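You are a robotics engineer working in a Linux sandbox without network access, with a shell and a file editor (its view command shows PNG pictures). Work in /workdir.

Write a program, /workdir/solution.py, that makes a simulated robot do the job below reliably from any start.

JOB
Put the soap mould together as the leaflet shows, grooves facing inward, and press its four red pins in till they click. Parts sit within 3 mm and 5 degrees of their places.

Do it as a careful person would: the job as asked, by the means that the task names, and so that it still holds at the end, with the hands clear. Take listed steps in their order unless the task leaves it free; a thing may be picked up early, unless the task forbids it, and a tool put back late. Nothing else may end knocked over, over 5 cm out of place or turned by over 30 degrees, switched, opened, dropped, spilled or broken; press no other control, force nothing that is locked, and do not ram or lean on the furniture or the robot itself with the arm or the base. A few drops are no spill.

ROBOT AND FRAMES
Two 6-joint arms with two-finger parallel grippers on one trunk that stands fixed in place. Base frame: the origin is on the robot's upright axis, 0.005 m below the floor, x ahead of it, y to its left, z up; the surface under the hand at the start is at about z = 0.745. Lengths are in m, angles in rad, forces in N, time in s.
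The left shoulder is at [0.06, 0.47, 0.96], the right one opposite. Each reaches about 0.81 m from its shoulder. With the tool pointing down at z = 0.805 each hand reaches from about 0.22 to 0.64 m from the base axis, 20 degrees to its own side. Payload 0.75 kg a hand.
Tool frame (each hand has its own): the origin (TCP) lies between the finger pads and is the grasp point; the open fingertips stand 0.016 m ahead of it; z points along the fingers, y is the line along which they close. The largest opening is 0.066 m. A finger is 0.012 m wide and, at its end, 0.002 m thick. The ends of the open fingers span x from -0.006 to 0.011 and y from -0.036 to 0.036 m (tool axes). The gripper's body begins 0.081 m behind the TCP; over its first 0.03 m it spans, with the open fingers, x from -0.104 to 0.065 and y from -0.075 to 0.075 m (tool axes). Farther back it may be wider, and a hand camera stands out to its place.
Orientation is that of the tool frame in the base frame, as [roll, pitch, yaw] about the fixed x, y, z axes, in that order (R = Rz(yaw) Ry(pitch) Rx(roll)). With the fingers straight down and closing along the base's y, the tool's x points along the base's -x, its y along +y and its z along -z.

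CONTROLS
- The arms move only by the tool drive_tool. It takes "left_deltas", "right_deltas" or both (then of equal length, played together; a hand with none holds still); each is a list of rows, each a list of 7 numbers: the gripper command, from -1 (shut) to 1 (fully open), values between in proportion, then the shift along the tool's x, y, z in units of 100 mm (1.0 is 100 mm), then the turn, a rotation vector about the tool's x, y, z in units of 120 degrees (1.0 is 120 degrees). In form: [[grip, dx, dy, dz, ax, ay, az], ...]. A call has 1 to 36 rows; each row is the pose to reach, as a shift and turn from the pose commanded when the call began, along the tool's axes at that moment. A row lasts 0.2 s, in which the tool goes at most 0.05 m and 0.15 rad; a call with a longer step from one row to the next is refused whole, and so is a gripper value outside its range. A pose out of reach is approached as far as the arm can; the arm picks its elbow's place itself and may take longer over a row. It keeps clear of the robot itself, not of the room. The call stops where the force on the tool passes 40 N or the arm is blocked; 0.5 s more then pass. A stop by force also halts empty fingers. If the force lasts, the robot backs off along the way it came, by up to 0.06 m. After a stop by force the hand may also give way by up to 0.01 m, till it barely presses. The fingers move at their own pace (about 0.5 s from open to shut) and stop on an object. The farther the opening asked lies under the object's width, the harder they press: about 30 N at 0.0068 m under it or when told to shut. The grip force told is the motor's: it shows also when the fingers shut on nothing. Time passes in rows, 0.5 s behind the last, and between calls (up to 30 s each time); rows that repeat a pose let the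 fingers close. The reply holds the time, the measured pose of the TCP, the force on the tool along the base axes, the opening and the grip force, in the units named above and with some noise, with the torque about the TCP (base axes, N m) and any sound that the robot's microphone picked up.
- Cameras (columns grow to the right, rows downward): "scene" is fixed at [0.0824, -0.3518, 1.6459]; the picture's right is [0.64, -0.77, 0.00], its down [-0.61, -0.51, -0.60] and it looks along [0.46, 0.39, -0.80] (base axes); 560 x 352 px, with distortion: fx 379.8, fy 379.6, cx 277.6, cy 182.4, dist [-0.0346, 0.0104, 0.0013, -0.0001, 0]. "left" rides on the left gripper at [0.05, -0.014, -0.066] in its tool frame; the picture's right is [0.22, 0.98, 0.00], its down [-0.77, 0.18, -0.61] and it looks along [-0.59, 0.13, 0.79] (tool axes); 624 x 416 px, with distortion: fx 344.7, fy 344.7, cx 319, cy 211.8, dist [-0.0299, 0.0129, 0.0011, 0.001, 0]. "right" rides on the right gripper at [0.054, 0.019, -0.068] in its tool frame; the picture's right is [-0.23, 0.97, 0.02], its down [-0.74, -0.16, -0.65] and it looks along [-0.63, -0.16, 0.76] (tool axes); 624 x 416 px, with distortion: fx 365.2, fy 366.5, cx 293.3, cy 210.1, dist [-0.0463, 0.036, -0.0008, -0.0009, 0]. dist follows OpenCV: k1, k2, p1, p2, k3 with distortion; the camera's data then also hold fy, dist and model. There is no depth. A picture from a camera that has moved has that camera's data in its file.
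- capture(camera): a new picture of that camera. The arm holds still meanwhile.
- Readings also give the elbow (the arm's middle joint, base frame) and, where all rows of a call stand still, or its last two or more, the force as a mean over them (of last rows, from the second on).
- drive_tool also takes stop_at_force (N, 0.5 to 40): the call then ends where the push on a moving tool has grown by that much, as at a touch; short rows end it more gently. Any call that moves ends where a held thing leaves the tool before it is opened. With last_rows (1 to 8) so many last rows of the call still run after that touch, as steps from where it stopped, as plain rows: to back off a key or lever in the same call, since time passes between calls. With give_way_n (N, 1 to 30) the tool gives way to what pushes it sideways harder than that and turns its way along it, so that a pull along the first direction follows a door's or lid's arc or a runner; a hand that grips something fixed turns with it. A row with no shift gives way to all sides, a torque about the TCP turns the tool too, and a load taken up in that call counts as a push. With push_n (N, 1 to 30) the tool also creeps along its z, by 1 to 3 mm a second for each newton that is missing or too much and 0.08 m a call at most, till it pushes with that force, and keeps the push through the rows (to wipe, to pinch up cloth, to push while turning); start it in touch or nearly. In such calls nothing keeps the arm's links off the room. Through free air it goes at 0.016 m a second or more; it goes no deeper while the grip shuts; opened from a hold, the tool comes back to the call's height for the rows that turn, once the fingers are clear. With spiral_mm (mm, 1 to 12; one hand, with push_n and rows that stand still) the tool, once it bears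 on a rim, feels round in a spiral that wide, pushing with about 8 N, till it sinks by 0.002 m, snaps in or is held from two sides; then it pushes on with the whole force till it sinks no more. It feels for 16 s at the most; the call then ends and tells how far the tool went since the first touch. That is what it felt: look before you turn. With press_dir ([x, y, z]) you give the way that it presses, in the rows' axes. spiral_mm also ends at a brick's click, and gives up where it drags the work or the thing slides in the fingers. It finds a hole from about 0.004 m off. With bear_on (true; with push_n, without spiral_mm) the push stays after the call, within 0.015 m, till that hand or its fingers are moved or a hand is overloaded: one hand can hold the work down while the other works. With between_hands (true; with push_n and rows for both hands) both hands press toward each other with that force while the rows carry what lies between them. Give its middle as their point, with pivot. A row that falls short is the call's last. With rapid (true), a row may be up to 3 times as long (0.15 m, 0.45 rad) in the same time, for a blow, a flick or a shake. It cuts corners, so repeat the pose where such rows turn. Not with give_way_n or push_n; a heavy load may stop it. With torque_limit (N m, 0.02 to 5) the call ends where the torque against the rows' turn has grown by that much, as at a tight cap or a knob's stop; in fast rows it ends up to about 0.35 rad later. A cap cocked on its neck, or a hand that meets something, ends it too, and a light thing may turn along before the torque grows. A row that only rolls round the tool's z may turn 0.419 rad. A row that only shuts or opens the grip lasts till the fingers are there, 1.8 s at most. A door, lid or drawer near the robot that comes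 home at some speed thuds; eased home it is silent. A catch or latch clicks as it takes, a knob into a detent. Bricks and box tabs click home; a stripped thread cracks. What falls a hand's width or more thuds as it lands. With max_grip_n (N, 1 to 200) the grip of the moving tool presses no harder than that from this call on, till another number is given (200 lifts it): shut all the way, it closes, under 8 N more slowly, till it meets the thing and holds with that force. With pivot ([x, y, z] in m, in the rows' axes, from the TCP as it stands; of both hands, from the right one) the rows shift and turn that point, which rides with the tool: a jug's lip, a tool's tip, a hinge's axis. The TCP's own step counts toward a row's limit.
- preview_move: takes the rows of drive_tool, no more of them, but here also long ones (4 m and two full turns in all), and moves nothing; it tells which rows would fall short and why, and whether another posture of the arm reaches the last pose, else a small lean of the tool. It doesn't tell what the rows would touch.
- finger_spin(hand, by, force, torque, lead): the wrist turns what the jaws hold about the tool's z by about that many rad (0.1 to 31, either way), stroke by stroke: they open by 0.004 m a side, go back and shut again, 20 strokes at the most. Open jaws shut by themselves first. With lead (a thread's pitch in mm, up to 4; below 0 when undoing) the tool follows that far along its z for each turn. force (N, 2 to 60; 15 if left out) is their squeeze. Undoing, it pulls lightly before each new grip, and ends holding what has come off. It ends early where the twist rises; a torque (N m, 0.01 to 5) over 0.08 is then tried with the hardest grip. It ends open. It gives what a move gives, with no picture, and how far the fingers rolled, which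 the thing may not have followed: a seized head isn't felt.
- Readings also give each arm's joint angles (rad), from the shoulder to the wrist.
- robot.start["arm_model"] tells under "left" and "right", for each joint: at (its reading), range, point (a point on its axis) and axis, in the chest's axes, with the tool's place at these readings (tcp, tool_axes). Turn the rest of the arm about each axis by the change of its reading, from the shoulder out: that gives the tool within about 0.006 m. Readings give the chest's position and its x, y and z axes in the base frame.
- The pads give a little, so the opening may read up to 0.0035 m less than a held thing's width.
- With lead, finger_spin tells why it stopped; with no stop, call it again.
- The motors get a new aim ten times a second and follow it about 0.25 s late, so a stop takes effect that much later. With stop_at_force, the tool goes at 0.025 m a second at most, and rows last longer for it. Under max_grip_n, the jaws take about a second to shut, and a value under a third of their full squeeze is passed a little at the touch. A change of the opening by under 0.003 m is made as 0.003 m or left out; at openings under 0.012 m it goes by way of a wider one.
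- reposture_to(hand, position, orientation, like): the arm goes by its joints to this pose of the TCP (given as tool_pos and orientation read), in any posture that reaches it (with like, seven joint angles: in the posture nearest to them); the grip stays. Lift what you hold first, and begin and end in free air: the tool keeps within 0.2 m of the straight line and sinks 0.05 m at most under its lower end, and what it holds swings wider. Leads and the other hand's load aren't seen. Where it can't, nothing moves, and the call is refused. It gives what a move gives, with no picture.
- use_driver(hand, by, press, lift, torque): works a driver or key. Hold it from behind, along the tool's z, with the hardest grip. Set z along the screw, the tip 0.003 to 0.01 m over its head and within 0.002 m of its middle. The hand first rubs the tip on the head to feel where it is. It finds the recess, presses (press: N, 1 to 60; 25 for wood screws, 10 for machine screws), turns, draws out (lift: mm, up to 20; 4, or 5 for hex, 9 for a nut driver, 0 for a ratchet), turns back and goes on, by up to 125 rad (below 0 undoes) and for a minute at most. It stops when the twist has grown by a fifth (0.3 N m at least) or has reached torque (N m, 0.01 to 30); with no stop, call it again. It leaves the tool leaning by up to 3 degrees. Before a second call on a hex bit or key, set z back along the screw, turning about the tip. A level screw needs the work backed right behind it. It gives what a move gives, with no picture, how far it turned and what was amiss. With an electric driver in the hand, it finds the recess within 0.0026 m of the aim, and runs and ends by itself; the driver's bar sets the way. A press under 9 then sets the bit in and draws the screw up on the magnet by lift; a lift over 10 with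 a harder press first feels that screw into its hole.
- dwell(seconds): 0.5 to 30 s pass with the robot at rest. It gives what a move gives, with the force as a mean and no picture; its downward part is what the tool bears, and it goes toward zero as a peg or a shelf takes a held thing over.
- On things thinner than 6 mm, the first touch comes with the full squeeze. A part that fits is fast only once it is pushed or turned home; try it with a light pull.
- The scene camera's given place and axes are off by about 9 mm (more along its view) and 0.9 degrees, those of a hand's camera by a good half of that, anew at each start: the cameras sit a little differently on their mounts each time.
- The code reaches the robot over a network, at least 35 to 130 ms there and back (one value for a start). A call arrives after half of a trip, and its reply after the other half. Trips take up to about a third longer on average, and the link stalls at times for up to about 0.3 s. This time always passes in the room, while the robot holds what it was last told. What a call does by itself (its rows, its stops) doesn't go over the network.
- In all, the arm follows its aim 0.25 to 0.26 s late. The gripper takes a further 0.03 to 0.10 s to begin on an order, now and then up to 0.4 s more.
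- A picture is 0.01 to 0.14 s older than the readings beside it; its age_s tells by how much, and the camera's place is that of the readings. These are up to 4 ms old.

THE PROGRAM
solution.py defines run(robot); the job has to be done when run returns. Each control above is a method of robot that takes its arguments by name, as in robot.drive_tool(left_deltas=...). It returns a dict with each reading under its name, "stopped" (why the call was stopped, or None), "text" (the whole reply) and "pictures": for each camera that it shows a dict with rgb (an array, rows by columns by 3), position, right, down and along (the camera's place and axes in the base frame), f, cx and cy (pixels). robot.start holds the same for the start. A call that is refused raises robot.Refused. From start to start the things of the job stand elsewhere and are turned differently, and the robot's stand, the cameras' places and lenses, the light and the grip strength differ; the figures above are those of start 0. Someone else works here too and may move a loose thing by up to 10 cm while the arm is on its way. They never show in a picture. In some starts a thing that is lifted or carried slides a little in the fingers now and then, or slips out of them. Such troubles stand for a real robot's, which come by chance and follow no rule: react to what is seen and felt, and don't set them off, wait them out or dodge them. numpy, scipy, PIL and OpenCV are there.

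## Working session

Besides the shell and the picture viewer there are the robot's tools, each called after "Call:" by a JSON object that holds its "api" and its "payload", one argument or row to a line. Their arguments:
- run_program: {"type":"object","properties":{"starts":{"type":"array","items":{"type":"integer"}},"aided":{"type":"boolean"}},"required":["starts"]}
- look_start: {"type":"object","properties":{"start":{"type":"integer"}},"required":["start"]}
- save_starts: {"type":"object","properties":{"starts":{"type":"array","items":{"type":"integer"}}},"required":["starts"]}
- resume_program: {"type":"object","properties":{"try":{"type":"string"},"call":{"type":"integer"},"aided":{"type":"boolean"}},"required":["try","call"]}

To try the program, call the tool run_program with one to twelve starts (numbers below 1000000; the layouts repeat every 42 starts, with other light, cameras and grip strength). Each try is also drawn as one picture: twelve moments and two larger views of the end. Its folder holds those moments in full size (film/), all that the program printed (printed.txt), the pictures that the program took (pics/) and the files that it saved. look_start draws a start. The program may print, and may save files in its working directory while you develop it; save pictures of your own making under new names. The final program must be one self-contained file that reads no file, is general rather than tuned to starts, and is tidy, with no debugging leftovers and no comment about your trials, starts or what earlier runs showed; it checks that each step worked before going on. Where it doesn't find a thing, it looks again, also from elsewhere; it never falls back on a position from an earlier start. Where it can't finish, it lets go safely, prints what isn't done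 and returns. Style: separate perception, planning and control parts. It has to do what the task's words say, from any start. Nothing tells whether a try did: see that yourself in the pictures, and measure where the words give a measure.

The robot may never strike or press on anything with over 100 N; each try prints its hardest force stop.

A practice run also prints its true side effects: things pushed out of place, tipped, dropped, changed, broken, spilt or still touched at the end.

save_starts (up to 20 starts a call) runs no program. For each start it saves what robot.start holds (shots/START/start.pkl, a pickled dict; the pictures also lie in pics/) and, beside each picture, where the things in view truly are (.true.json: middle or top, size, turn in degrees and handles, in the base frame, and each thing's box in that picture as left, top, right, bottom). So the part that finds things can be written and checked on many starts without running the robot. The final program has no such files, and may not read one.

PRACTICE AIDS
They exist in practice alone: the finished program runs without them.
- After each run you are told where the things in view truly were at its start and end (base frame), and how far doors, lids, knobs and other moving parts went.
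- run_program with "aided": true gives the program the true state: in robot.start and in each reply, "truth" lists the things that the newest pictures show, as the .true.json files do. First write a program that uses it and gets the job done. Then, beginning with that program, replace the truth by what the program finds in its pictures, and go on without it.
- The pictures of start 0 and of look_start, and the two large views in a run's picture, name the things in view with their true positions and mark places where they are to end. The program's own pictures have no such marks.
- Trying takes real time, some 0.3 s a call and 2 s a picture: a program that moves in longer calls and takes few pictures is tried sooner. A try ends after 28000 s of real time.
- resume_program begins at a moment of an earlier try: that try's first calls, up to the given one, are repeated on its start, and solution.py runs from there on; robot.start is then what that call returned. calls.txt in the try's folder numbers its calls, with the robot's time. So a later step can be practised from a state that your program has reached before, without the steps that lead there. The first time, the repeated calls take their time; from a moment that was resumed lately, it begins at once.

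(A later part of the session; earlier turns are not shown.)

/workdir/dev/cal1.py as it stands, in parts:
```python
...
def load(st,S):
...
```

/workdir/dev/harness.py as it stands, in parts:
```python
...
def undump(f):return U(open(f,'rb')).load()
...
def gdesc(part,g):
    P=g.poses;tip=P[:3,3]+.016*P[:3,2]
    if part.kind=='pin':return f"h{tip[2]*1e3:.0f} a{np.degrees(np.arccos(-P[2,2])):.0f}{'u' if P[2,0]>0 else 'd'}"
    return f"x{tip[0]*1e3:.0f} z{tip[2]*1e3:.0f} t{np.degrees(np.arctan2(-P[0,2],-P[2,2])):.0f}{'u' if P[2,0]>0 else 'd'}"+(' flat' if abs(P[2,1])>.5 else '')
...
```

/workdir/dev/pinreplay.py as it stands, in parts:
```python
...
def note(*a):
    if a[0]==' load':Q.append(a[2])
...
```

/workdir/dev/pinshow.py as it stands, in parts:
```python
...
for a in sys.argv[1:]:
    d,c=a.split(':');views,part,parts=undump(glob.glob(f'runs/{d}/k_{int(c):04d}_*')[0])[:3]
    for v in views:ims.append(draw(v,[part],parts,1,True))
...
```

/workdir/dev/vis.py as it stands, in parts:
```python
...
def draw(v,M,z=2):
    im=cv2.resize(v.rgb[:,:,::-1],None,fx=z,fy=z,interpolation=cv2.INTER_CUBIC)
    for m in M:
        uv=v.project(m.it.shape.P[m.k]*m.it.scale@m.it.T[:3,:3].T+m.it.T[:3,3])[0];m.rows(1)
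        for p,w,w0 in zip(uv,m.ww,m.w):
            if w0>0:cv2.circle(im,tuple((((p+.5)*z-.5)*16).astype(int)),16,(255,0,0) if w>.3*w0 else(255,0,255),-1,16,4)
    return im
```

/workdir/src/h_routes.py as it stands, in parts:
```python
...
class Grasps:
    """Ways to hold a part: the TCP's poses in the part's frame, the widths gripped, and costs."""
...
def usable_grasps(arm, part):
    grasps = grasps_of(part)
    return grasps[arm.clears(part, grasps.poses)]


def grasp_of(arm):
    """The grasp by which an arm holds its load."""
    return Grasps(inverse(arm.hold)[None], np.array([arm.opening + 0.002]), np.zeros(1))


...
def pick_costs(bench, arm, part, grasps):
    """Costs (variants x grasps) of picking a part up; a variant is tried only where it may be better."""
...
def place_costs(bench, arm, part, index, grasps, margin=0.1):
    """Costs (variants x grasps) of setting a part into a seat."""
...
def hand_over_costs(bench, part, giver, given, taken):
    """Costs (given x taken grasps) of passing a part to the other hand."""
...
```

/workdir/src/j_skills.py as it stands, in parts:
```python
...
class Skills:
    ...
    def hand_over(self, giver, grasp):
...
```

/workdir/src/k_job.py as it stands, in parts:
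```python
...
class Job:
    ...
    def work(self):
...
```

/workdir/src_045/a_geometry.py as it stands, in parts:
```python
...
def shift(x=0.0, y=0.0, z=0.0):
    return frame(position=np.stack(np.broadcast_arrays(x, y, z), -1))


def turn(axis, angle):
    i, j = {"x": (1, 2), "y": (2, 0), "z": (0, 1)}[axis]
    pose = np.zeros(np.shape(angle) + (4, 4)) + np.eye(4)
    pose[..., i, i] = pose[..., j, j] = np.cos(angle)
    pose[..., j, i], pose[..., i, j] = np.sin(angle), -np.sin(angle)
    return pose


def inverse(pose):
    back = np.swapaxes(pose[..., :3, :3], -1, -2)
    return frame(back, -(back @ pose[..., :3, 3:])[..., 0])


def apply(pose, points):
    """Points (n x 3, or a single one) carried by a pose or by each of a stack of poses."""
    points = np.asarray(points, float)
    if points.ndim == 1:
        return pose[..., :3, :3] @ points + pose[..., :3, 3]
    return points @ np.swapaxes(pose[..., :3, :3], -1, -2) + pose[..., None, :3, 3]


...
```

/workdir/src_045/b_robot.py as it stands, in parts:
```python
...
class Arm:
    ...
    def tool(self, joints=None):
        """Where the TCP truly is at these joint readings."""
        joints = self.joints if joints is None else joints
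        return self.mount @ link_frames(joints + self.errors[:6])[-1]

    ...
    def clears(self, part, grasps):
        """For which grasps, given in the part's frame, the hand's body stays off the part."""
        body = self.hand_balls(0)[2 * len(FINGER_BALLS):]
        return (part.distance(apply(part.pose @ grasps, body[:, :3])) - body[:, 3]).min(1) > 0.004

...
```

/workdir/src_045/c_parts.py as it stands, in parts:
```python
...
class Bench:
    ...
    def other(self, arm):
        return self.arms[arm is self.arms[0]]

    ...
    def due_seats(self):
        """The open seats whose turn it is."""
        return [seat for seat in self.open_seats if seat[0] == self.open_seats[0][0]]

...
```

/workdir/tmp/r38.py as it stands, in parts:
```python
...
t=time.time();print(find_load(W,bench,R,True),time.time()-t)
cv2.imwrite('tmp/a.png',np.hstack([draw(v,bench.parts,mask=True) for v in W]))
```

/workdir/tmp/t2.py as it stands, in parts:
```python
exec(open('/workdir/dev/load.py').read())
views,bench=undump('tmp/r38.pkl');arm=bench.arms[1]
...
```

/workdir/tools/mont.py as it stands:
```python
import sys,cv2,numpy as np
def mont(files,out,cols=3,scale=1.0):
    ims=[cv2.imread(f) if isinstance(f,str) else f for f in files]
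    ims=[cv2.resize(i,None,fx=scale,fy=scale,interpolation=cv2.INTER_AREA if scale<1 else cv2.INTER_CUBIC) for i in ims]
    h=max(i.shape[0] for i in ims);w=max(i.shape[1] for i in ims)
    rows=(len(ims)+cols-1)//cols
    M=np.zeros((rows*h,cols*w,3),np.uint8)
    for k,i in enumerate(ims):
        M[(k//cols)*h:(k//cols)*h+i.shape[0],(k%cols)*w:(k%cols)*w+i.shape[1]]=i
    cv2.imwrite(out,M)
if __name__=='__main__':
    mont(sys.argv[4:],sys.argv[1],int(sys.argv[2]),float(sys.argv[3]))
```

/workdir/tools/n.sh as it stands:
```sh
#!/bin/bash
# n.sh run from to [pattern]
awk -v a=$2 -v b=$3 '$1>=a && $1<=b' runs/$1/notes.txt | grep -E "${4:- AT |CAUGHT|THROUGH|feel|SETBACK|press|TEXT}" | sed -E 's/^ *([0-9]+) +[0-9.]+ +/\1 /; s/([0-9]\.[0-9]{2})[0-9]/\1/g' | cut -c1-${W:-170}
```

Call:
{"api": "resume_program", "payload": {
  "try": "044_start268",
  "call": 727,
  "aided": true
}}

```text
start 268: the program ran to its end; ended at 1549 s after 419 calls; force stops 0; side effects: none; picture: runs/050_start268/film.png
truly, at the start (base frame, m): long mould wall middle [0.544, 0.25, 0.768], turned 11.0 degrees; short mould wall middle [0.411, 0.481, 0.768], turned 15.0 degrees; long mould wall middle [0.396, 0.273, 0.768], turned -164.0 degrees; short mould wall middle [0.487, 0.352, 0.768], turned 1.0 degrees; long divider middle [0.549, -0.201, 0.774], turned -170.0 degrees; long divider middle [0.568, -0.227, 0.774], turned -171.0 degrees; short divider middle [0.559, -0.257, 0.774], turned -170.0 degrees; short divider middle [0.564, -0.286, 0.774], turned -170.0 degrees; short divider middle [0.569, -0.314, 0.774], turned -170.0 degrees; short divider middle [0.573, -0.342, 0.774], turned -170.0 degrees; locking pin middle [0.362, -0.037, 0.773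], turned 145.0 degrees; locking pin middle [0.337, 0.161, 0.754], turned -83.0 degrees; locking pin middle [0.319, 0.099, 0.754], turned 126.0 degrees; locking pin middle [0.353, -0.147, 0.754], turned -46.0 degrees; pin block middle [0.329, -0.03, 0.763], turned -79.0 degrees; mould base middle [0.502, 0.026, 0.758], turned -81.0 degrees
truly, at the end (base frame, m): long mould wall middle [0.421, 0.012, 0.785], turned -81.0 degrees; short mould wall middle [0.521, -0.086, 0.785], turned 9.0 degrees; long mould wall middle [0.583, 0.038, 0.785], turned 99.0 degrees; short mould wall middle [0.485, 0.138, 0.785], turned -171.0 degrees; long divider middle [0.478, 0.021, 0.787], turned -81.0 degrees; long divider middle [0.528, 0.029, 0.787], turned -81.0 degrees; short divider middle [0.493, 0.089, 0.787], turned 9.0 degrees; short divider middle [0.564, -0.288, 0.774], turned -171.0 degrees; short divider middle [0.507, 0.005, 0.787], turned -171.0 degrees; short divider middle [0.513, -0.038, 0.787], turned -171.0 degrees; locking pin middle [0.439, -0.099, 0.789], turned -107.0 degrees; locking pin middle [0.403, 0.125, 0.789], turned 52.0 degrees; locking pin middle [0.565, 0.151, 0.789], turned 86.0 degrees; mould base middle [0.502, 0.026, 0.758], turned -81.0 degrees; pin block middle [0.329, -0.03, 0.763], turned -79.0 degrees; divider holder middle [0.562, -0.275, 0.756], turned -81.0 degrees
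```

```bash
cd /workdir && W=150 tools/n.sh 050_start268 0 9999 'ROUTE|inject|INJECT|TEXT grip|dangling|SETBACK|CRASH'; grep -A12 INJECT runs/050_start268/notes.txt | grep ' load '
```

```text
727 TEXT inject plan {'long wall': 0, 'short wall': 2, 'long divider': 1, 'short divider': 0}
727 ROUTE 4.9 long divider hand over R x42 z16 t27u
740 ROUTE 0.1 long divider fit L 0
817 ROUTE 3.5 long divider pick R x-56 z16 t-27u at [546.5 -202.1]
826 ROUTE 1.0 long divider fit R 1
829 TEXT INJECT long divider [475.6 18.7 863.7]
830 TEXT grip 3.80 2.50
831 TEXT grip 32.60 1.80
918 ROUTE 7.1 short divider pick R x-42 z16 t-15d at [570.2 -342.9]
926 ROUTE 0.1 short divider fit R 3
928 TEXT INJECT short divider [508.3 -37.5 861.7]
929 TEXT grip 3.30 2.50
930 TEXT grip 33.00 1.80
983 ROUTE 6.3 short divider pick R x-42 z23 t-27d at [565.7 -315.9]
991 ROUTE 0.3 short divider fit R 2
1047 ROUTE 7.2 short divider pick R x-56 z16 t-15u at [555.4 -259.6]
1056 ROUTE 5.2 short divider hand over R x42 z16 t15d
1070 ROUTE 0.0 short divider fit L 0
 834 1231.0  load 0.544 0.544 [0.7 -0.2 0.7 1.5 0.7 -0.4] 1.800
 838 1233.9  load 0.575 0.575 [-0.1 -0.1 -0.3 1.4 0.1 1.4] 1.800
 933 1331.3  load 0.456 0.456 [0.2 -0.1 1.5 -0.6 2.4 3.0] 1.800
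 937 1334.1  load 0.530 0.530 [0.0 0.0 -0.4 -5.4 3.5 1.7] 1.800
```

```bash
cd /workdir && cat > dev/act_swing.py <<'E'
# dev only: takes bars at another tilt than the program believes, as if they had swung, to exercise the recovery
def act(job):
    bench,skills,driver=job.bench,job.skills,job.driver
    rng=np.random.default_rng(int(abs(bench.arms[0].picture['f'])*1e3))
    left={'long wall':.25,'short wall':.4,'long divider':.6,'short divider':.6}
    pick=Skills.pick
    def new_pick(self,arm,part,grasp):
        if rng.random()<left.get(part.kind,0) and grasp.widths<.02:
            sign=-np.sign(inverse(grasp.poses)[0,3])
            for angle in np.arange(rng.uniform(.9,1.6),.6,-.1):
                swing=shift(z=.01)@turn('y',sign*angle)@shift(z=-.01)
                actual=Grasps(inverse(swing@inverse(grasp.poses)),grasp.widths,grasp.costs)
                if arm.clears(part,actual.poses[None])[0] and np.isfinite(pick_costs(bench,arm,part,actual[None]).min()):
                    pick(self,arm,part,actual);del left[part.kind]
                    note('TEXT INJECT',part.kind,sign*angle)
                    arm.hold=inverse(swing)@arm.hold;part.pose=arm.tool()@arm.hold
                    return
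        pick(self,arm,part,grasp)
    Skills.pick=new_pick
    job.work()
E
python tools/build.py 'resume=runs/044_start268/ck_0727*' action=dev/act_swing.py
```

```text
{'resume': '/workdir/runs/044_start268/ck_0727_step8.pkl', 'action': '/workdir/dev/act_swing.py'}
3299 lines
```

Call:
{"api": "resume_program", "payload": {
  "try": "044_start268",
  "call": 727,
  "aided": true
}}

```text
start 268: the program ran to its end; ended at 1775 s after 575 calls; force stops 0; side effects: none; picture: runs/051_start268/film.png
truly, at the start (base frame, m): long mould wall middle [0.544, 0.25, 0.768], turned 11.0 degrees; short mould wall middle [0.411, 0.481, 0.768], turned 15.0 degrees; long mould wall middle [0.396, 0.273, 0.768], turned -164.0 degrees; short mould wall middle [0.487, 0.352, 0.768], turned 1.0 degrees; long divider middle [0.549, -0.201, 0.774], turned -170.0 degrees; long divider middle [0.568, -0.227, 0.774], turned -171.0 degrees; short divider middle [0.559, -0.257, 0.774], turned -170.0 degrees; short divider middle [0.564, -0.286, 0.774], turned -170.0 degrees; short divider middle [0.569, -0.314, 0.774], turned -170.0 degrees; short divider middle [0.573, -0.342, 0.774], turned -170.0 degrees; locking pin middle [0.362, -0.037, 0.773], turned 145.0 degrees; locking pin middle [0.337, 0.161, 0.754], turned -83.0 degrees; locking pin middle [0.319, 0.099, 0.754], turned 126.0 degrees; locking pin middle [0.353, -0.147, 0.754], turned -46.0 degrees; pin block middle [0.329, -0.03, 0.763], turned -79.0 degrees; mould base middle [0.502, 0.026, 0.758], turned -81.0 degrees
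truly, at the end (base frame, m): long mould wall middle [0.421, 0.012, 0.785], turned -81.0 degrees; short mould wall middle [0.521, -0.086, 0.785], turned 9.0 degrees; long mould wall middle [0.583, 0.039, 0.785], turned 99.0 degrees; short mould wall middle [0.485, 0.137, 0.785], turned -171.0 degrees; long divider middle [0.478, 0.021, 0.787], turned -81.0 degrees; long divider middle [0.528, 0.03, 0.787], turned -81.0 degrees; short divider middle [0.5, 0.047, 0.787], turned 9.0 degrees; short divider middle [0.492, 0.089, 0.787], turned -171.0 degrees; short divider middle [0.507, 0.005, 0.787], turned -171.0 degrees; short divider middle [0.513, -0.038, 0.787], turned -171.0 degrees; locking pin middle [0.439, -0.099, 0.789], turned -107.0 degrees; locking pin middle [0.403, 0.125, 0.789], turned 52.0 degrees; locking pin middle [0.565, 0.151, 0.789], turned 86.0 degrees; locking pin middle [0.601, -0.073, 0.789], turned -137.0 degrees; divider holder middle [0.563, -0.28, 0.756], turned -81.0 degrees
Setback: the short divider has slid too far in the fingers.
Setback: the right arm cannot reach that far.
The mould is put together and its pins are pressed home.
```

```bash
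cd /workdir && d=$(ls -d runs/05* | tail -1); echo $d; W=150 tools/n.sh ${d#runs/} 0 9999 'ROUTE|INJECT|TEXT|dangling|SETBACK|CRASH|FINISH'; grep -A1 dangling $d/notes.txt | grep ' load '
```

```text
runs/051_start268
727 ROUTE 4.9 long divider hand over R x42 z16 t27u
739 ROUTE 0.1 long divider fit L 0
827 ROUTE 3.5 long divider pick R x-56 z16 t-27u at [546.5 -202.1]
838 ROUTE 1.0 long divider fit R 1
902 ROUTE 1.1 short divider pick R x-42 z16 t-15d at [570.4 -342.9]
910 ROUTE 0.1 short divider fit R 3
1022 ROUTE 6.3 short divider pick R x-42 z23 t-27d at [565.9 -316.2]
1030 ROUTE 0.3 short divider fit R 2
1089 ROUTE 7.1 short divider pick R x-56 z16 t-15u at [555.9 -260.9]
1099 TEXT INJECT short divider -0.60
1099 ROUTE 5.1 short divider hand over R x42 z16 t15d
1105 SETBACK the short divider has slid too far in the fingers
1109 ROUTE 6.5 short divider hand over R x42 z23 t15d
1122 ROUTE 0.6 short divider fit L 1
1172 ROUTE 7.2 short divider pick R x-56 z16 t-15u at [561.5 -292.9]
1176 SETBACK the right arm cannot reach that far
1206 ROUTE 10.9 short divider pick R x56 z16 t-15d at [562.5 -297.2]
1215 ROUTE 7.9 short divider hand over R x-42 z23 t-27u
1227 ROUTE 0.2 short divider fit L 0
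1302 FINISH []
```

```bash
cd /workdir && cat > dev/act_swing.py <<'E'
# dev only: passes bars to a grasp at another tilt than the program believes, as if they had swung, to exercise the recovery
def act(job):
    bench,skills,driver=job.bench,job.skills,job.driver
    rng=np.random.default_rng(int(abs(bench.arms[0].picture['f'])*1e3))
    left={'long wall':.2,'short wall':.3,'long divider':.5,'short divider':.5}
    pick=Skills.pick
    def new_pick(self,arm,part,grasp):
        pick(self,arm,part,grasp)
        if rng.random()<left.get(part.kind,0) and grasp.widths<.02 and part.kind==bench.due_seats[0][0]:
            taker=bench.other(arm);G=usable_grasps(taker,part)
            G=G[(abs(apply(G.poses,[[0,0,.016]])[:,0,0])>.05)&(G.widths<.02)&(G.poses[:,2,2]<0)]
            holds=inverse(G.poses);angle=-np.sign(holds[:,0,3])*(rng.uniform(.9,1.6) if 'short d' in part.kind else rng.uniform(.65,1.))
            swing=shift(z=.01)@turn('y',angle)@shift(z=-.01)
            A=Grasps(inverse(swing@holds),G.widths,G.costs)
            c=G.costs+np.minimum(place_costs(bench,taker,part,bench.due_seats[0][1],G).min(0),9)+hand_over_costs(bench,part,arm,grasp_of(arm),A)[0]+np.where(taker.clears(part,A.poses),0,np.inf)
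            if np.isfinite(c.min()):
                k=c.argmin();del left[part.kind]
                self.hand_over(arm,A[k])
                note('TEXT INJECT',part.kind,angle[k],harness.gdesc(part,G[k]))
                taker.hold=inverse(swing[k])@taker.hold;part.pose=taker.tool()@taker.hold
    Skills.pick=new_pick
    job.work()
E
python tools/build.py action=dev/act_swing.py; df -h . | tail -1
```

```text
{'action': '/workdir/dev/act_swing.py'}
3299 lines
/dev/vda        252G   45G   37G  55% /
```

Call:
{"api": "run_program", "payload": {
  "starts": [290,291,292,293,294,295],
  "aided": true
}}

```text
start 290: the program ran to its end; ended at 3175 s after 2781 calls; force stops 0; side effects: sm block was pushed out of place; picture: runs/052_start290/film.png
truly, at the start (base frame, m): long mould wall middle [0.467, 0.332, 0.756], turned 8.0 degrees; short mould wall middle [0.39, 0.424, 0.756], turned 14.0 degrees; long mould wall middle [0.403, 0.38, 0.756], turned 6.0 degrees; short mould wall middle [0.341, 0.463, 0.756], turned -176.0 degrees; long divider middle [0.413, -0.084, 0.762], turned 176.0 degrees; long divider middle [0.412, -0.111, 0.762], turned 176.0 degrees; short divider middle [0.41, -0.139, 0.762], turned 176.0 degrees; short divider middle [0.408, -0.167, 0.762], turned 176.0 degrees; short divider middle [0.406, -0.195, 0.762], turned 176.0 degrees; short divider middle [0.404, -0.222, 0.762], turned 176.0 degrees; locking pin middle [0.281, 0.314, 0.742], turned 123.0 degrees; locking pin middle [0.263, -0.07, 0.742], turned 135.0 degrees; locking pin middle [0.266, -0.146, 0.742], turned -11.0 degrees; mould base middle [0.397, 0.124, 0.746], turned -87.0 degrees; divider holder middle [0.409, -0.153, 0.744], turned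 -94.0 degrees; pin block middle [0.243, 0.115, 0.751], turned -85.0 degrees
truly, at the end (base frame, m): long mould wall middle [0.477, 0.127, 0.772], turned 93.0 degrees; short mould wall middle [0.403, 0.012, 0.772], turned 3.0 degrees; long mould wall middle [0.318, 0.118, 0.772], turned -87.0 degrees; short mould wall middle [0.392, 0.233, 0.772], turned -177.0 degrees; long divider middle [0.422, 0.124, 0.775], turned 93.0 degrees; long divider middle [0.373, 0.121, 0.775], turned -87.0 degrees; short divider middle [0.401, 0.06, 0.775], turned -177.0 degrees; short divider middle [0.516, 0.473, 0.753], turned 150.0 degrees; short divider middle [0.406, -0.195, 0.762], turned 176.0 degrees; short divider middle [0.404, -0.223, 0.762], turned 176.0 degrees; locking pin middle [0.483, 0.017, 0.776], turned -52.0 degrees; locking pin middle [0.324, 0.009, 0.777], turned 177.0 degrees; divider holder middle [0.409, -0.154, 0.744], turned -94.0 degrees; mould base middle [0.398, 0.123, 0.746], turned -87.0 degrees
Setback: a long wall has left its place.
Setback: there is no way to put in a long wall.
Setback: the short divider does not go in.
Setback: the short divider cannot be made out in the left hand.
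Setback: the short divider cannot be made out in the left hand.
Setback: the short divider cannot be made out in the left hand.
Setback: the short divider cannot be made out in the left hand.
Setback: the short divider is not where it was.
Setback: the short divider does not go in.
Setback: the short divider does not go in.
Setback: the short divider does not go in.
Setback: the short divider does not go in.
Not done: 3 of the short dividers are not in place.

start 291: the program ran to its end; ended at 2223 s after 1503 calls; force stops 0; side effects: none; picture: runs/052_start291/film.png
truly, at the start (base frame, m): long mould wall middle [0.467, 0.255, 0.757], turned -2.0 degrees; short mould wall middle [0.568, 0.364, 0.757], turned 9.0 degrees; long mould wall middle [0.516, 0.304, 0.757], turned 3.0 degrees; short mould wall middle [0.516, 0.476, 0.757], turned 145.0 degrees; long divider middle [0.522, -0.158, 0.763], turned 170.0 degrees; long divider middle [0.517, -0.186, 0.763], turned 170.0 degrees; short divider middle [0.513, -0.214, 0.763], turned 170.0 degrees; short divider middle [0.508, -0.242, 0.763], turned 170.0 degrees; short divider middle [0.503, -0.27, 0.763], turned 170.0 degrees; short divider middle [0.498, -0.298, 0.763], turned 170.0 degrees; locking pin middle [0.361, 0.388, 0.744], turned -159.0 degrees; locking pin middle [0.343, -0.034, 0.744], turned 162.0 degrees; locking pin middle [0.371, -0.23, 0.744], turned -171.0 degrees; locking pin middle [0.289, 0.118, 0.744], turned 151.0 degrees; pin block middle [0.34, 0.101, 0.752], turned -107.0 degrees; mould base middle [0.537, 0.057, 0.747], turned -94.0 degrees
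truly, at the end (base frame, m): long mould wall middle [0.587, 0.072, 0.774], turned 95.0 degrees; short mould wall middle [0.496, 0.177, 0.774], turned -175.0 degrees; long mould wall middle [0.424, 0.057, 0.774], turned -85.0 degrees; short mould wall middle [0.515, -0.048, 0.774], turned 5.0 degrees; long divider middle [0.531, 0.066, 0.777], turned -85.0 degrees; long divider middle [0.481, 0.062, 0.777], turned -85.0 degrees; short divider middle [0.511, 0.001, 0.777], turned -175.0 degrees; short divider middle [0.5, 0.128, 0.777], turned 5.0 degrees; short divider middle [0.504, 0.086, 0.777], turned 5.0 degrees; short divider middle [0.508, 0.043, 0.777], turned -175.0 degrees; locking pin middle [0.576, 0.184, 0.779], turned 99.0 degrees; locking pin middle [0.433, -0.055, 0.779], turned 160.0 degrees; locking pin middle [0.596, -0.041, 0.779], turned -122.0 degrees; locking pin middle [0.414, 0.17, 0.779], turned 54.0 degrees; divider holder middle [0.51, -0.229, 0.746], turned -100.0 degrees; pin block middle [0.34, 0.101, 0.752], turned -107.0 degrees
Setback: the right arm finds no free way.
Setback: the long wall has slid too far in the fingers.
Setback: the right arm finds no free way.
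Setback: the short divider cannot be made out in the left hand.
Setback: the short divider slipped out of the left hand.
Setback: the short divider is not where it was.
The mould is put together and its pins are pressed home.

start 292: the program ran to its end; ended at 2354 s after 1486 calls; force stops 0; side effects: none; picture: runs/052_start292/film.png
truly, at the start (base frame, m): long mould wall middle [0.411, 0.151, 0.761], turned -170.0 degrees; short mould wall middle [0.42, 0.282, 0.761], turned 16.0 degrees; long mould wall middle [0.41, 0.2, 0.761], turned 10.0 degrees; short mould wall middle [0.347, 0.412, 0.761], turned -122.0 degrees; long divider middle [0.519, -0.264, 0.767], turned -178.0 degrees; long divider middle [0.532, -0.291, 0.767], turned -178.0 degrees; short divider middle [0.521, -0.32, 0.767], turned -178.0 degrees; short divider middle [0.522, -0.348, 0.767], turned -178.0 degrees; short divider middle [0.523, -0.376, 0.767], turned 2.0 degrees; short divider middle [0.524, -0.404, 0.767], turned -178.0 degrees; locking pin middle [0.266, -0.135, 0.747], turned 154.0 degrees; locking pin middle [0.326, -0.183, 0.747], turned 176.0 degrees; locking pin middle [0.325, -0.011, 0.747], turned 26.0 degrees; locking pin middle [0.347, -0.278, 0.747], turned 131.0 degrees; pin block middle [0.296, -0.051, 0.756], turned -85.0 degrees; mould base middle [0.46, -0.038, 0.751], turned -85.0 degrees
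truly, at the end (base frame, m): long mould wall middle [0.542, -0.031, 0.777], turned 95.0 degrees; short mould wall middle [0.452, 0.073, 0.777], turned -175.0 degrees; long mould wall middle [0.381, -0.044, 0.777], turned -85.0 degrees; short mould wall middle [0.472, -0.148, 0.777], turned 5.0 degrees; long divider middle [0.437, -0.04, 0.78], turned -85.0 degrees; long divider middle [0.487, -0.036, 0.78], turned -85.0 degrees; short divider middle [0.467, -0.101, 0.78], turned 5.0 degrees; short divider middle [0.461, -0.016, 0.78], turned 5.0 degrees; short divider middle [0.464, -0.058, 0.78], turned -175.0 degrees; short divider middle [0.456, 0.025, 0.78], turned -175.0 degrees; locking pin middle [0.391, -0.156, 0.782], turned 135.0 degrees; locking pin middle [0.531, 0.08, 0.782], turned -21.0 degrees; locking pin middle [0.371, 0.066, 0.782], turned -149.0 degrees; locking pin middle [0.551, -0.141, 0.782], turned -88.0 degrees; divider holder middle [0.521, -0.33, 0.749], turned -87.0 degrees
Setback: the short wall has slid too far in the fingers.
Setback: the pin slipped out of the left hand.
Setback: the long divider cannot be made out in the left hand.
Setback: the long divider cannot be made out in the left hand.
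Setback: the long divider cannot be made out in the left hand.
Setback: the long divider cannot be made out in the left hand.
Setback: the long divider cannot be made out in the left hand.
Setback: the long divider is not where it was.
Setback: the long divider does not sit in its place.
Setback: the short divider cannot be made out in the left hand.
Setback: the short divider slipped out of the left hand.
The mould is put together and its pins are pressed home.

start 293: the program ran to its end; ended at 5174 s after 5219 calls; force stops 0; side effects: none; picture: runs/052_start293/film.png
truly, at the start (base frame, m): long mould wall middle [0.455, 0.397, 0.761], turned 30.0 degrees; short mould wall middle [0.503, 0.263, 0.761], turned 10.0 degrees; long mould wall middle [0.469, 0.217, 0.761], turned 13.0 degrees; short mould wall middle [0.491, 0.311, 0.761], turned 7.0 degrees; long divider middle [0.474, -0.286, 0.767], turned -145.0 degrees; long divider middle [0.491, -0.31, 0.767], turned -145.0 degrees; short divider middle [0.507, -0.333, 0.767], turned -145.0 degrees; short divider middle [0.523, -0.357, 0.767], turned -145.0 degrees; short divider middle [0.54, -0.38, 0.767], turned -145.0 degrees; short divider middle [0.556, -0.404, 0.767], turned -145.0 degrees; locking pin middle [0.271, 0.252, 0.747], turned -166.0 degrees; locking pin middle [0.346, -0.249, 0.747], turned -141.0 degrees; locking pin middle [0.357, 0.154, 0.747], turned 82.0 degrees; locking pin middle [0.331, -0.334, 0.747], turned -80.0 degrees; pin block middle [0.292, -0.036, 0.756], turned -86.0 degrees; mould base middle [0.457, -0.025, 0.751], turned -86.0 degrees
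truly, at the end (base frame, m): long mould wall middle [0.539, -0.021, 0.778], turned 94.0 degrees; short mould wall middle [0.449, 0.088, 0.778], turned -176.0 degrees; long mould wall middle [0.375, -0.031, 0.778], turned -86.0 degrees; short mould wall middle [0.464, -0.139, 0.778], turned 4.0 degrees; long divider middle [0.482, -0.025, 0.78], turned 94.0 degrees; long divider middle [0.432, -0.028, 0.78], turned 94.0 degrees; short divider middle [0.507, -0.333, 0.767], turned -145.0 degrees; short divider middle [0.516, -0.41, 0.777], turned 31.0 degrees; short divider middle [0.461, -0.09, 0.78], turned 4.0 degrees; short divider middle [0.456, -0.004, 0.78], turned -176.0 degrees; locking pin middle [0.367, 0.083, 0.782], turned 38.0 degrees; locking pin middle [0.547, -0.133, 0.782], turned -128.0 degrees; locking pin middle [0.531, 0.094, 0.782], turned 107.0 degrees; locking pin middle [0.382, -0.144, 0.782], turned -116.0 degrees; divider holder middle [0.515, -0.345, 0.749], turned -55.0 degrees
Setback: the left arm finds no free way.
Setback: the long divider cannot be made out in the left hand.
Setback: the long divider cannot be made out in the left hand.
Setback: the long divider cannot be made out in the left hand.
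Setback: the long divider cannot be made out in the left hand.
Setback: the long divider has been moved.
Setback: the short divider cannot be made out in the left hand.
Setback: the short divider cannot be made out in the left hand.
Setback: the short divider cannot be made out in the left hand.
Setback: the short divider cannot be made out in the left hand.
Setback: the short divider cannot be made out in the left hand.
Setback: the short divider is not where it was.
Setback: the short divider does not go in.
Setback: the short divider does not go in.
Setback: the short divider does not go in.
Setback: the short divider does not go in.
Setback: the short divider does not go in.
Setback: the short divider does not go in.
Setback: the short divider does not go in.
Setback: the short divider does not go in.
Setback: the short divider does not go in.
Setback: the short divider cannot be made out in the right hand.
Not done: 2 of the short dividers are not in place.

start 294: the program ran to its end; ended at 2677 s after 1496 calls; force stops 0; side effects: none; picture: runs/052_start294/film.png
truly, at the start (base frame, m): long mould wall middle [0.535, 0.209, 0.766], turned 4.0 degrees; short mould wall middle [0.574, 0.333, 0.766], turned -30.0 degrees; long mould wall middle [0.544, 0.25, 0.766], turned 1.0 degrees; short mould wall middle [0.667, 0.45, 0.766], turned -165.0 degrees; long divider middle [0.552, -0.195, 0.772], turned 165.0 degrees; long divider middle [0.544, -0.223, 0.772], turned 165.0 degrees; short divider middle [0.536, -0.251, 0.772], turned 165.0 degrees; short divider middle [0.529, -0.278, 0.772], turned 165.0 degrees; short divider middle [0.521, -0.306, 0.772], turned 165.0 degrees; short divider middle [0.514, -0.334, 0.772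], turned 165.0 degrees; locking pin middle [0.361, 0.232, 0.752], turned -144.0 degrees; locking pin middle [0.392, -0.185, 0.752], turned 157.0 degrees; locking pin middle [0.387, -0.024, 0.752], turned 135.0 degrees; locking pin middle [0.393, -0.276, 0.752], turned -155.0 degrees; pin block middle [0.356, 0.028, 0.761], turned -96.0 degrees; mould base middle [0.535, 0.008, 0.756], turned -92.0 degrees
truly, at the end (base frame, m): long mould wall middle [0.687, 0.013, 0.783], turned 94.0 degrees; short mould wall middle [0.614, -0.108, 0.783], turned 4.0 degrees; long mould wall middle [0.522, 0.0, 0.783], turned -86.0 degrees; short mould wall middle [0.596, 0.121, 0.783], turned -176.0 degrees; long divider middle [0.551, -0.196, 0.772], turned 166.0 degrees; long divider middle [0.58, 0.003, 0.786], turned -86.0 degrees; short divider middle [0.536, -0.252, 0.772], turned 166.0 degrees; short divider middle [0.529, -0.28, 0.772], turned 166.0 degrees; short divider middle [0.522, -0.308, 0.772], turned 166.0 degrees; short divider middle [0.514, -0.336, 0.772], turned 166.0 degrees; locking pin middle [0.678, 0.127, 0.788], turned 117.0 degrees; locking pin middle [0.514, 0.114, 0.788], turned -158.0 degrees; locking pin middle [0.531, -0.113, 0.788], turned -90.0 degrees; locking pin middle [0.695, -0.101, 0.788], turned 102.0 degrees; divider holder middle [0.533, -0.266, 0.755], turned -104.0 degrees
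Setback: the long wall slipped out of the left hand.
Setback: the left hand met something.
Setback: the left hand met something.
Setback: the long wall is not where it was.
Setback: the left hand met something.
Setback: the short wall has slid too far in the fingers.
Setback: the pin slipped out of the right hand.
Setback: the pin does not sit in its place.
Setback: the pin slipped out of the right hand.
Setback: the mould is not where it was.
Setback: the left arm refused a move.
Setback: the left arm refused a move.
Setback: the left arm refused a move.
Setback: the long divider has slid too far in the fingers.
Setback: the long divider has been moved.
Setback: there is no way to put in a long divider.
Setback: there is no way to put in a long divider.
Setback: there is no way to put in a long divider.
Setback: there is no way to put in a long divider.
Setback: there is no way to put in a long divider.
Setback: there is no way to put in a long divider.
Setback: there is no way to put in a long divider.
Setback: there is no way to put in a long divider.
Setback: there is no way to put in a long divider.
Setback: there is no way to put in a long divider.
Not done: 1 of the long dividers are not in place.
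Not done: 4 of the short dividers are not in place.

start 295: the program ran to its end; ended at 1966 s after 1464 calls; force stops 0; side effects: none; picture: runs/052_start295/film.png
truly, at the start (base frame, m): long mould wall middle [0.505, 0.208, 0.758], turned -15.0 degrees; short mould wall middle [0.614, 0.272, 0.758], turned -8.0 degrees; long mould wall middle [0.537, 0.251, 0.758], turned -9.0 degrees; short mould wall middle [0.688, 0.397, 0.758], turned 97.0 degrees; long divider middle [0.504, -0.226, 0.764], turned -157.0 degrees; long divider middle [0.515, -0.252, 0.764], turned -157.0 degrees; short divider middle [0.526, -0.278, 0.764], turned -157.0 degrees; short divider middle [0.537, -0.304, 0.764], turned -157.0 degrees; short divider middle [0.549, -0.33, 0.764], turned -157.0 degrees; short divider middle [0.56, -0.356, 0.764], turned -157.0 degrees; locking pin middle [0.534, 0.355, 0.745], turned -13.0 degrees; locking pin middle [0.359, -0.139, 0.745], turned -168.0 degrees; locking pin middle [0.365, 0.128, 0.745], turned -149.0 degrees; locking pin middle [0.383, -0.221, 0.745], turned 139.0 degrees; pin block middle [0.368, 0.006, 0.753], turned -106.0 degrees; mould base middle [0.553, -0.006, 0.748], turned -88.0 degrees
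truly, at the end (base frame, m): long mould wall middle [0.605, -0.02, 0.775], turned 84.0 degrees; short mould wall middle [0.537, 0.101, 0.775], turned 174.0 degrees; long mould wall middle [0.443, -0.002, 0.775], turned -97.0 degrees; short mould wall middle [0.512, -0.122, 0.775], turned -6.0 degrees; long divider middle [0.5, -0.008, 0.777], turned -96.0 degrees; long divider middle [0.549, -0.013, 0.777], turned -96.0 degrees; short divider middle [0.532, 0.052, 0.777], turned 174.0 degrees; short divider middle [0.517, -0.074, 0.777], turned 174.0 degrees; short divider middle [0.522, -0.032, 0.777], turned 174.0 degrees; short divider middle [0.527, 0.01, 0.777], turned -6.0 degrees; locking pin middle [0.456, 0.11, 0.78], turned -157.0 degrees; locking pin middle [0.431, -0.112, 0.779], turned -72.0 degrees; locking pin middle [0.617, 0.092, 0.779], turned 118.0 degrees; locking pin middle [0.591, -0.131, 0.78], turned -175.0 degrees; divider holder middle [0.533, -0.293, 0.747], turned -67.0 degrees
Setback: the long wall has slid too far in the fingers.
Setback: the short wall has slid too far in the fingers.
Setback: the left arm finds no free way.
Setback: the long divider has slid too far in the fingers.
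Setback: the left hand fell short.
Setback: the left hand fell short.
The mould is put together and its pins are pressed home.
```

```bash
cd /workdir; for s in 290 293; do echo == $s; W=110 tools/n.sh 052_start$s 0 9999 'ROUTE|INJECT|dangling|SETBACK|CRASH|FINISH' | sed -n '/INJECT/,$p' | grep -v ' pin \|wall' | head -52; done
```

```text
== 290
710 ROUTE 2.8 long divider pick L x56 z14 t27d at [412.8 -79.0]
721 ROUTE 0.2 long divider fit L 0
760 ROUTE 1.7 long divider pick R x56 z14 t27d at [411.9 -106.5]
769 ROUTE 0.4 long divider fit R 1
808 ROUTE 5.2 short divider pick R x42 z21 t27u at [411.0 -133.8]
817 ROUTE 2.9 short divider fit R 3
912 ROUTE 6.1 short divider pick R x56 z14 t35d at [408.0 -162.5]
933 TEXT INJECT short divider 1.50 x-56 z14 t15u
933 ROUTE 0.1 short divider fit L 0
937 dangling 0.34
1216 SETBACK the short divider does not go in
1221 ROUTE 12.5 short divider hand over L x40 z15 t-180u
1226 dangling 0.19
1228 SETBACK the short divider cannot be made out in the left hand
1232 ROUTE 15.4 short divider hand over L x40 z15 t-180d
1237 dangling 0.19
1239 SETBACK the short divider cannot be made out in the left hand
1243 ROUTE 26.5 short divider hand over L x40 z15 t-180u
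1247 dangling 0.25
1249 SETBACK the short divider cannot be made out in the left hand
1253 ROUTE 51.8 short divider hand over L x40 z15 t155u
1258 dangling 0.22
1260 SETBACK the short divider cannot be made out in the left hand
1265 ROUTE 120.4 short divider put down L [467.9 463.6 776.8]
1277 ROUTE 1.5 short divider pick L x42 z14 t15d at [460.0 480.0]
1279 SETBACK the short divider is not where it was
1309 ROUTE 0.7 short divider pick L x0 z14 t-0u at [500.8 406.0]
1321 ROUTE 0.0 short divider fit L 1
1633 SETBACK the short divider does not go in
1639 ROUTE 2.0 short divider fit L 0
1948 SETBACK the short divider does not go in
1953 ROUTE 8.2 short divider fit L 1
2366 SETBACK the short divider does not go in
2371 ROUTE 26.1 short divider fit L 2
2768 SETBACK the short divider does not go in
2781 FINISH ['short divider', 'short divider', 'short divider']
== 293
640 TEXT INJECT long divider 0.95 x-56 z16 t-15d
640 ROUTE 0.0 long divider fit L 1
640 SETBACK the left arm finds no free way
644 ROUTE 2.0 long divider fit L 1
649 dangling 0.22
653 dangling 0.17
653 SETBACK the long divider cannot be made out in the left hand
657 ROUTE 8.0 long divider fit L 1
661 dangling 0.18
665 dangling 0.17
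665 SETBACK the long divider cannot be made out in the left hand
669 ROUTE 19.5 long divider hand over L x70 z23 t27u
674 dangling 0.16
677 SETBACK the long divider cannot be made out in the left hand
681 ROUTE 46.3 long divider hand over L x56 z16 t27u
686 dangling 0.16
689 SETBACK the long divider cannot be made out in the left hand
694 ROUTE 65.3 long divider put down L [530.3 471.3 771.4]
704 ROUTE 0.6 long divider pick L x-28 z16 t-27d at [560.0 420.0]
708 SETBACK the long divider has been moved
738 ROUTE 7.1 long divider pick L x-40 z15 t155u at [504.9 516.9]
746 ROUTE 5.1 long divider hand over L x14 z16 t27d
758 ROUTE 0.1 long divider fit R 1
804 ROUTE 0.3 short divider pick R x0 z16 t-0d at [521.4 -363.3]
825 TEXT INJECT short divider -1.51 x56 z16 t-0d
825 ROUTE 1.0 short divider fit L 0
831 dangling 0.19
835 dangling 0.23
835 SETBACK the short divider cannot be made out in the left hand
839 ROUTE 3.0 short divider fit L 0
843 dangling 0.14
847 dangling 0.19
847 SETBACK the short divider cannot be made out in the left hand
851 ROUTE 9.1 short divider fit L 0
855 dangling 0.18
859 dangling 0.23
859 SETBACK the short divider cannot be made out in the left hand
863 ROUTE 24.8 short divider hand over L x-42 z16 t-41u
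869 dangling 0.27
872 SETBACK the short divider cannot be made out in the left hand
876 ROUTE 51.6 short divider hand over L x-35 z18 t-63d flat
880 dangling 0.31
882 SETBACK the short divider cannot be made out in the left hand
886 ROUTE 66.8 short divider put down L [562.0 392.7 771.3]
898 ROUTE 1.4 short divider pick L x-14 z16 t27d at [610.0 420.0]
900 SETBACK the short divider is not where it was
930 ROUTE 1.2 short divider pick R x-42 z16 t-15u at [553.4 -410.8]
940 ROUTE 0.3 short divider fit R 1
1014 ROUTE 0.3 short divider pick R x0 z16 t-0d at [537.1 -387.1]
1022 ROUTE 0.3 short divider fit R 3
1077 ROUTE 0.6 short divider pick L x-42 z16 t-15d at [524.5 373.3]
1086 ROUTE 0.0 short divider fit L 0
```

```bash
cd /workdir && cat > tmp/w.py <<'E'
exec(open('/workdir/dev/load.py').read())
ims=[]
for a in sys.argv[1:]:
    d,c=a.split(':');f=glob.glob(f'runs/{d}/k_{int(c):04d}_*')[0]
    views,part,parts=undump(f)
    V=[v for v in views if not v.arm.load][:1]+[v for v in views if v.arm.load][:1]
    if len(V)<2:V=(views*2)[:2]
    im=np.vstack([cv2.resize(draw(v,[part],parts),(468,312),interpolation=cv2.INTER_AREA) for v in V]);cv2.putText(im,a[9:],(4,20),0,.6,(0,255,255),2);ims.append(im)
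while len(ims)%4:ims.append(ims[0]*0)
cv2.imwrite('tmp/a.png',np.vstack([np.hstack(ims[i:i+4]) for i in range(0,len(ims),4)]))
E
python tmp/w.py 052_start290:937 052_start290:941 052_start290:1228 052_start293:649 052_start293:677 052_start293:831 052_start293:843 052_start293:872 || ls runs/052_start290/k_09*
```

```text
(no output)
```

View /workdir/tmp/a.png

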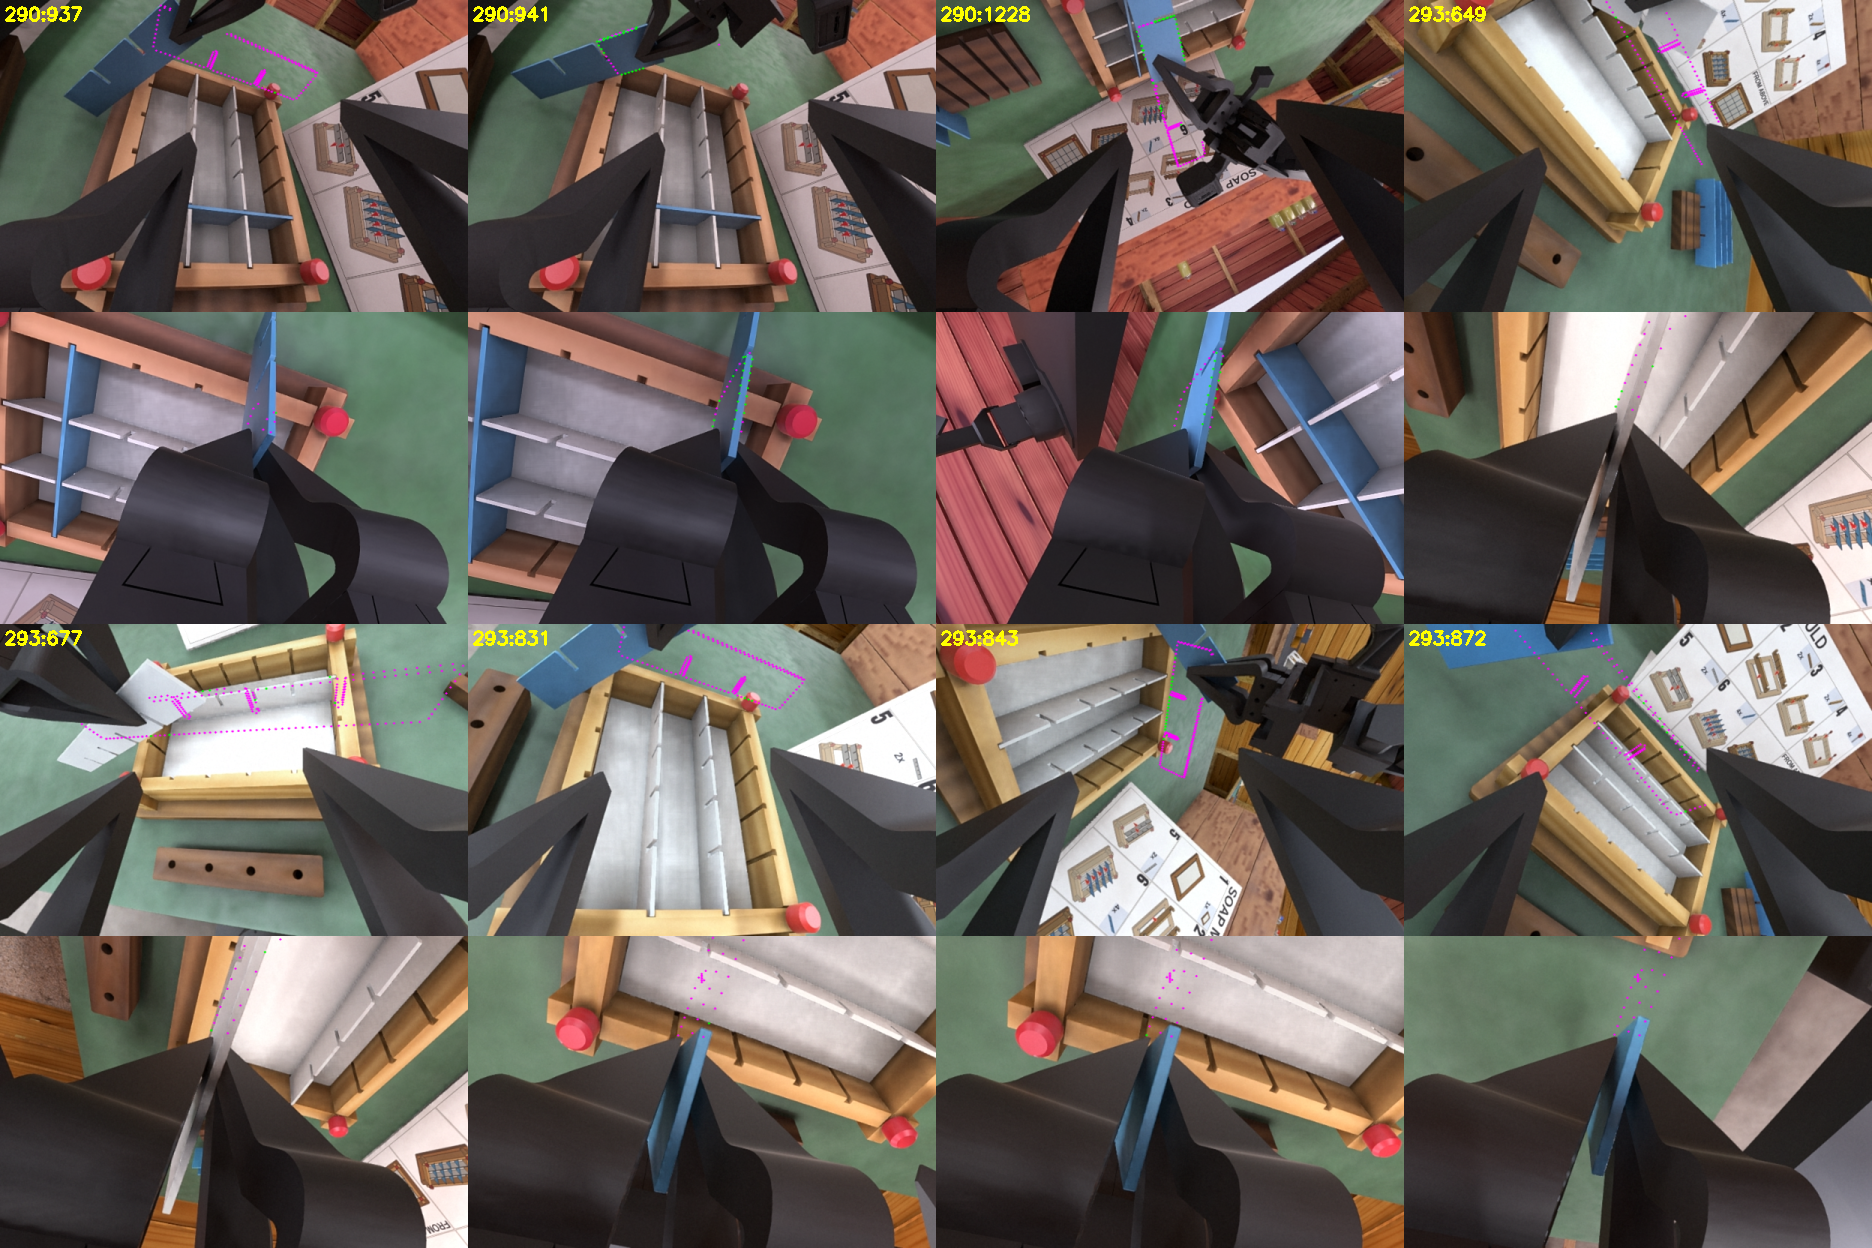

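```bash
cd /workdir && W=130 tools/n.sh 052_start290 1279 1345 'ROUTE|guesses|slide|load|grip|follow| AT'; W=130 tools/n.sh 052_start293 1075 1110 'ROUTE|guesses|slide|load|grip|follow| AT'; ls runs/052_start290/k_13[0-3]* runs/052_start293/k_10[789]* | xargs -n1 basename | tr '\n' ' '
```

```text
1279 follow short divider 1 0.04 [-1.9 9.7 0.0 0.4 0.2 -7.0]
1309 guesses  []
1309 guesses short divider [82.4 80.2]
1309 guesses short divider [82.4 80.2]
1309 guesses short divider [82.4 80.2 64.7 64.7 64.5 64.5 62.1 62.1 61.9 61.9 50.6 50.5]
1309 guesses short divider [82.4 80.2 64.7 64.7 64.5 64.5 62.1 62.1 61.9 61.9 50.6 50.5]
1309 guesses block [52.6 43.8 43.4 42.2 34.7 32.8 31.1 29.9 29.5 29.4 28.0 26.2]
1309 guesses  []
1309 ROUTE 0.7 short divider pick L x0 z14 t-0u at [500.8 406.0]
1311 follow short divider 1 0.56 [-0.3 0.8 -0.5 -9.4 -1.5 1.1]
1311 slide [42.9 46.0 48.1 57.1 44.5 39.4 36.5] 0.77
1313 follow short divider 1 0.60 [0.8 -0.9 2.2 11.8 6.0 -1.0]
1313 slide [39.2 44.2 50.3 60.8 48.6 43.6 44.0] 0.30
1320 grip 1.50 2.88 33.30
1321 ROUTE 0.0 short divider fit L 1
1325 load 0.42 0.42 [-0.1 0.7 0.6 -0.7 -10.9 -3.3] 1.50
1325 slide [22.4 18.5 25.7 41.7 27.6 24.3 21.1] 0.54
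1325 AT 35.48 [5.9 3.7 42.2 5.7 4.3 45.8] push -0.06 
1329 load 0.45 0.45 [-0.2 0.2 0.4 1.4 3.4 -2.6] 1.50
1329 AT 35.48 [2.1 -1.6 25.5 2.0 0.2 30.1] push 0.22 
1336 load 0.38 0.38 [0.2 0.2 0.1 1.4 -0.2 -0.8] 1.50
1336 AT 35.48 [1.3 -0.7 6.1 1.2 -0.6 10.6] push 1.04 
1077 ROUTE 0.6 short divider pick L x-42 z16 t-15d at [524.5 373.3]
1079 follow short divider 1 0.59 [0.7 -1.3 -0.0 3.9 1.9 -0.1]
1079 slide [34.8 41.5 49.6 59.2 52.4 48.6 46.9] 0.10
1081 follow short divider 1 0.55 [1.9 1.0 -0.1 7.6 4.8 -0.4]
1081 slide [39.8 44.9 50.9 55.1 45.3 40.7 36.0] 1.63
1085 grip 1.50 2.99 32.30
1086 ROUTE 0.0 short divider fit L 0
1091 load 0.31 0.39 [4.3 0.4 5.9 -9.9 6.0 -8.7] 1.50
1091 slide [16.9 14.9 20.8 40.0 20.1 18.4 18.3] 0.30
1091 AT 36.77 [-0.4 5.3 33.7 0.1 4.4 32.4] push -0.20 
1095 load 0.40 0.40 [-0.0 0.1 -0.5 -0.6 1.0 1.0] 1.50
1095 AT 36.77 [0.6 -1.4 26.0 1.1 -1.0 30.6] push -0.01 
1102 load 0.37 0.37 [0.3 0.1 -1.1 3.8 3.9 1.4] 1.50
1102 AT 36.77 [-0.3 -0.6 6.7 0.3 0.5 11.3] push 0.33 
1106 load 0.37 0.37 [-0.0 0.0 -1.0 0.2 -0.7 1.4] 1.50
1106 AT 36.77 [-0.1 -0.0 -2.1 0.4 0.6 2.1] push 0.56 
k_1309_stock.pkl k_1311_part.pkl k_1313_part.pkl k_1325_watch.pkl k_1329_watch.pkl k_1336_watch.pkl k_1077_placed.pkl k_1079_part.pkl k_1081_part.pkl k_1091_watch.pkl k_1095_watch.pkl 
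```

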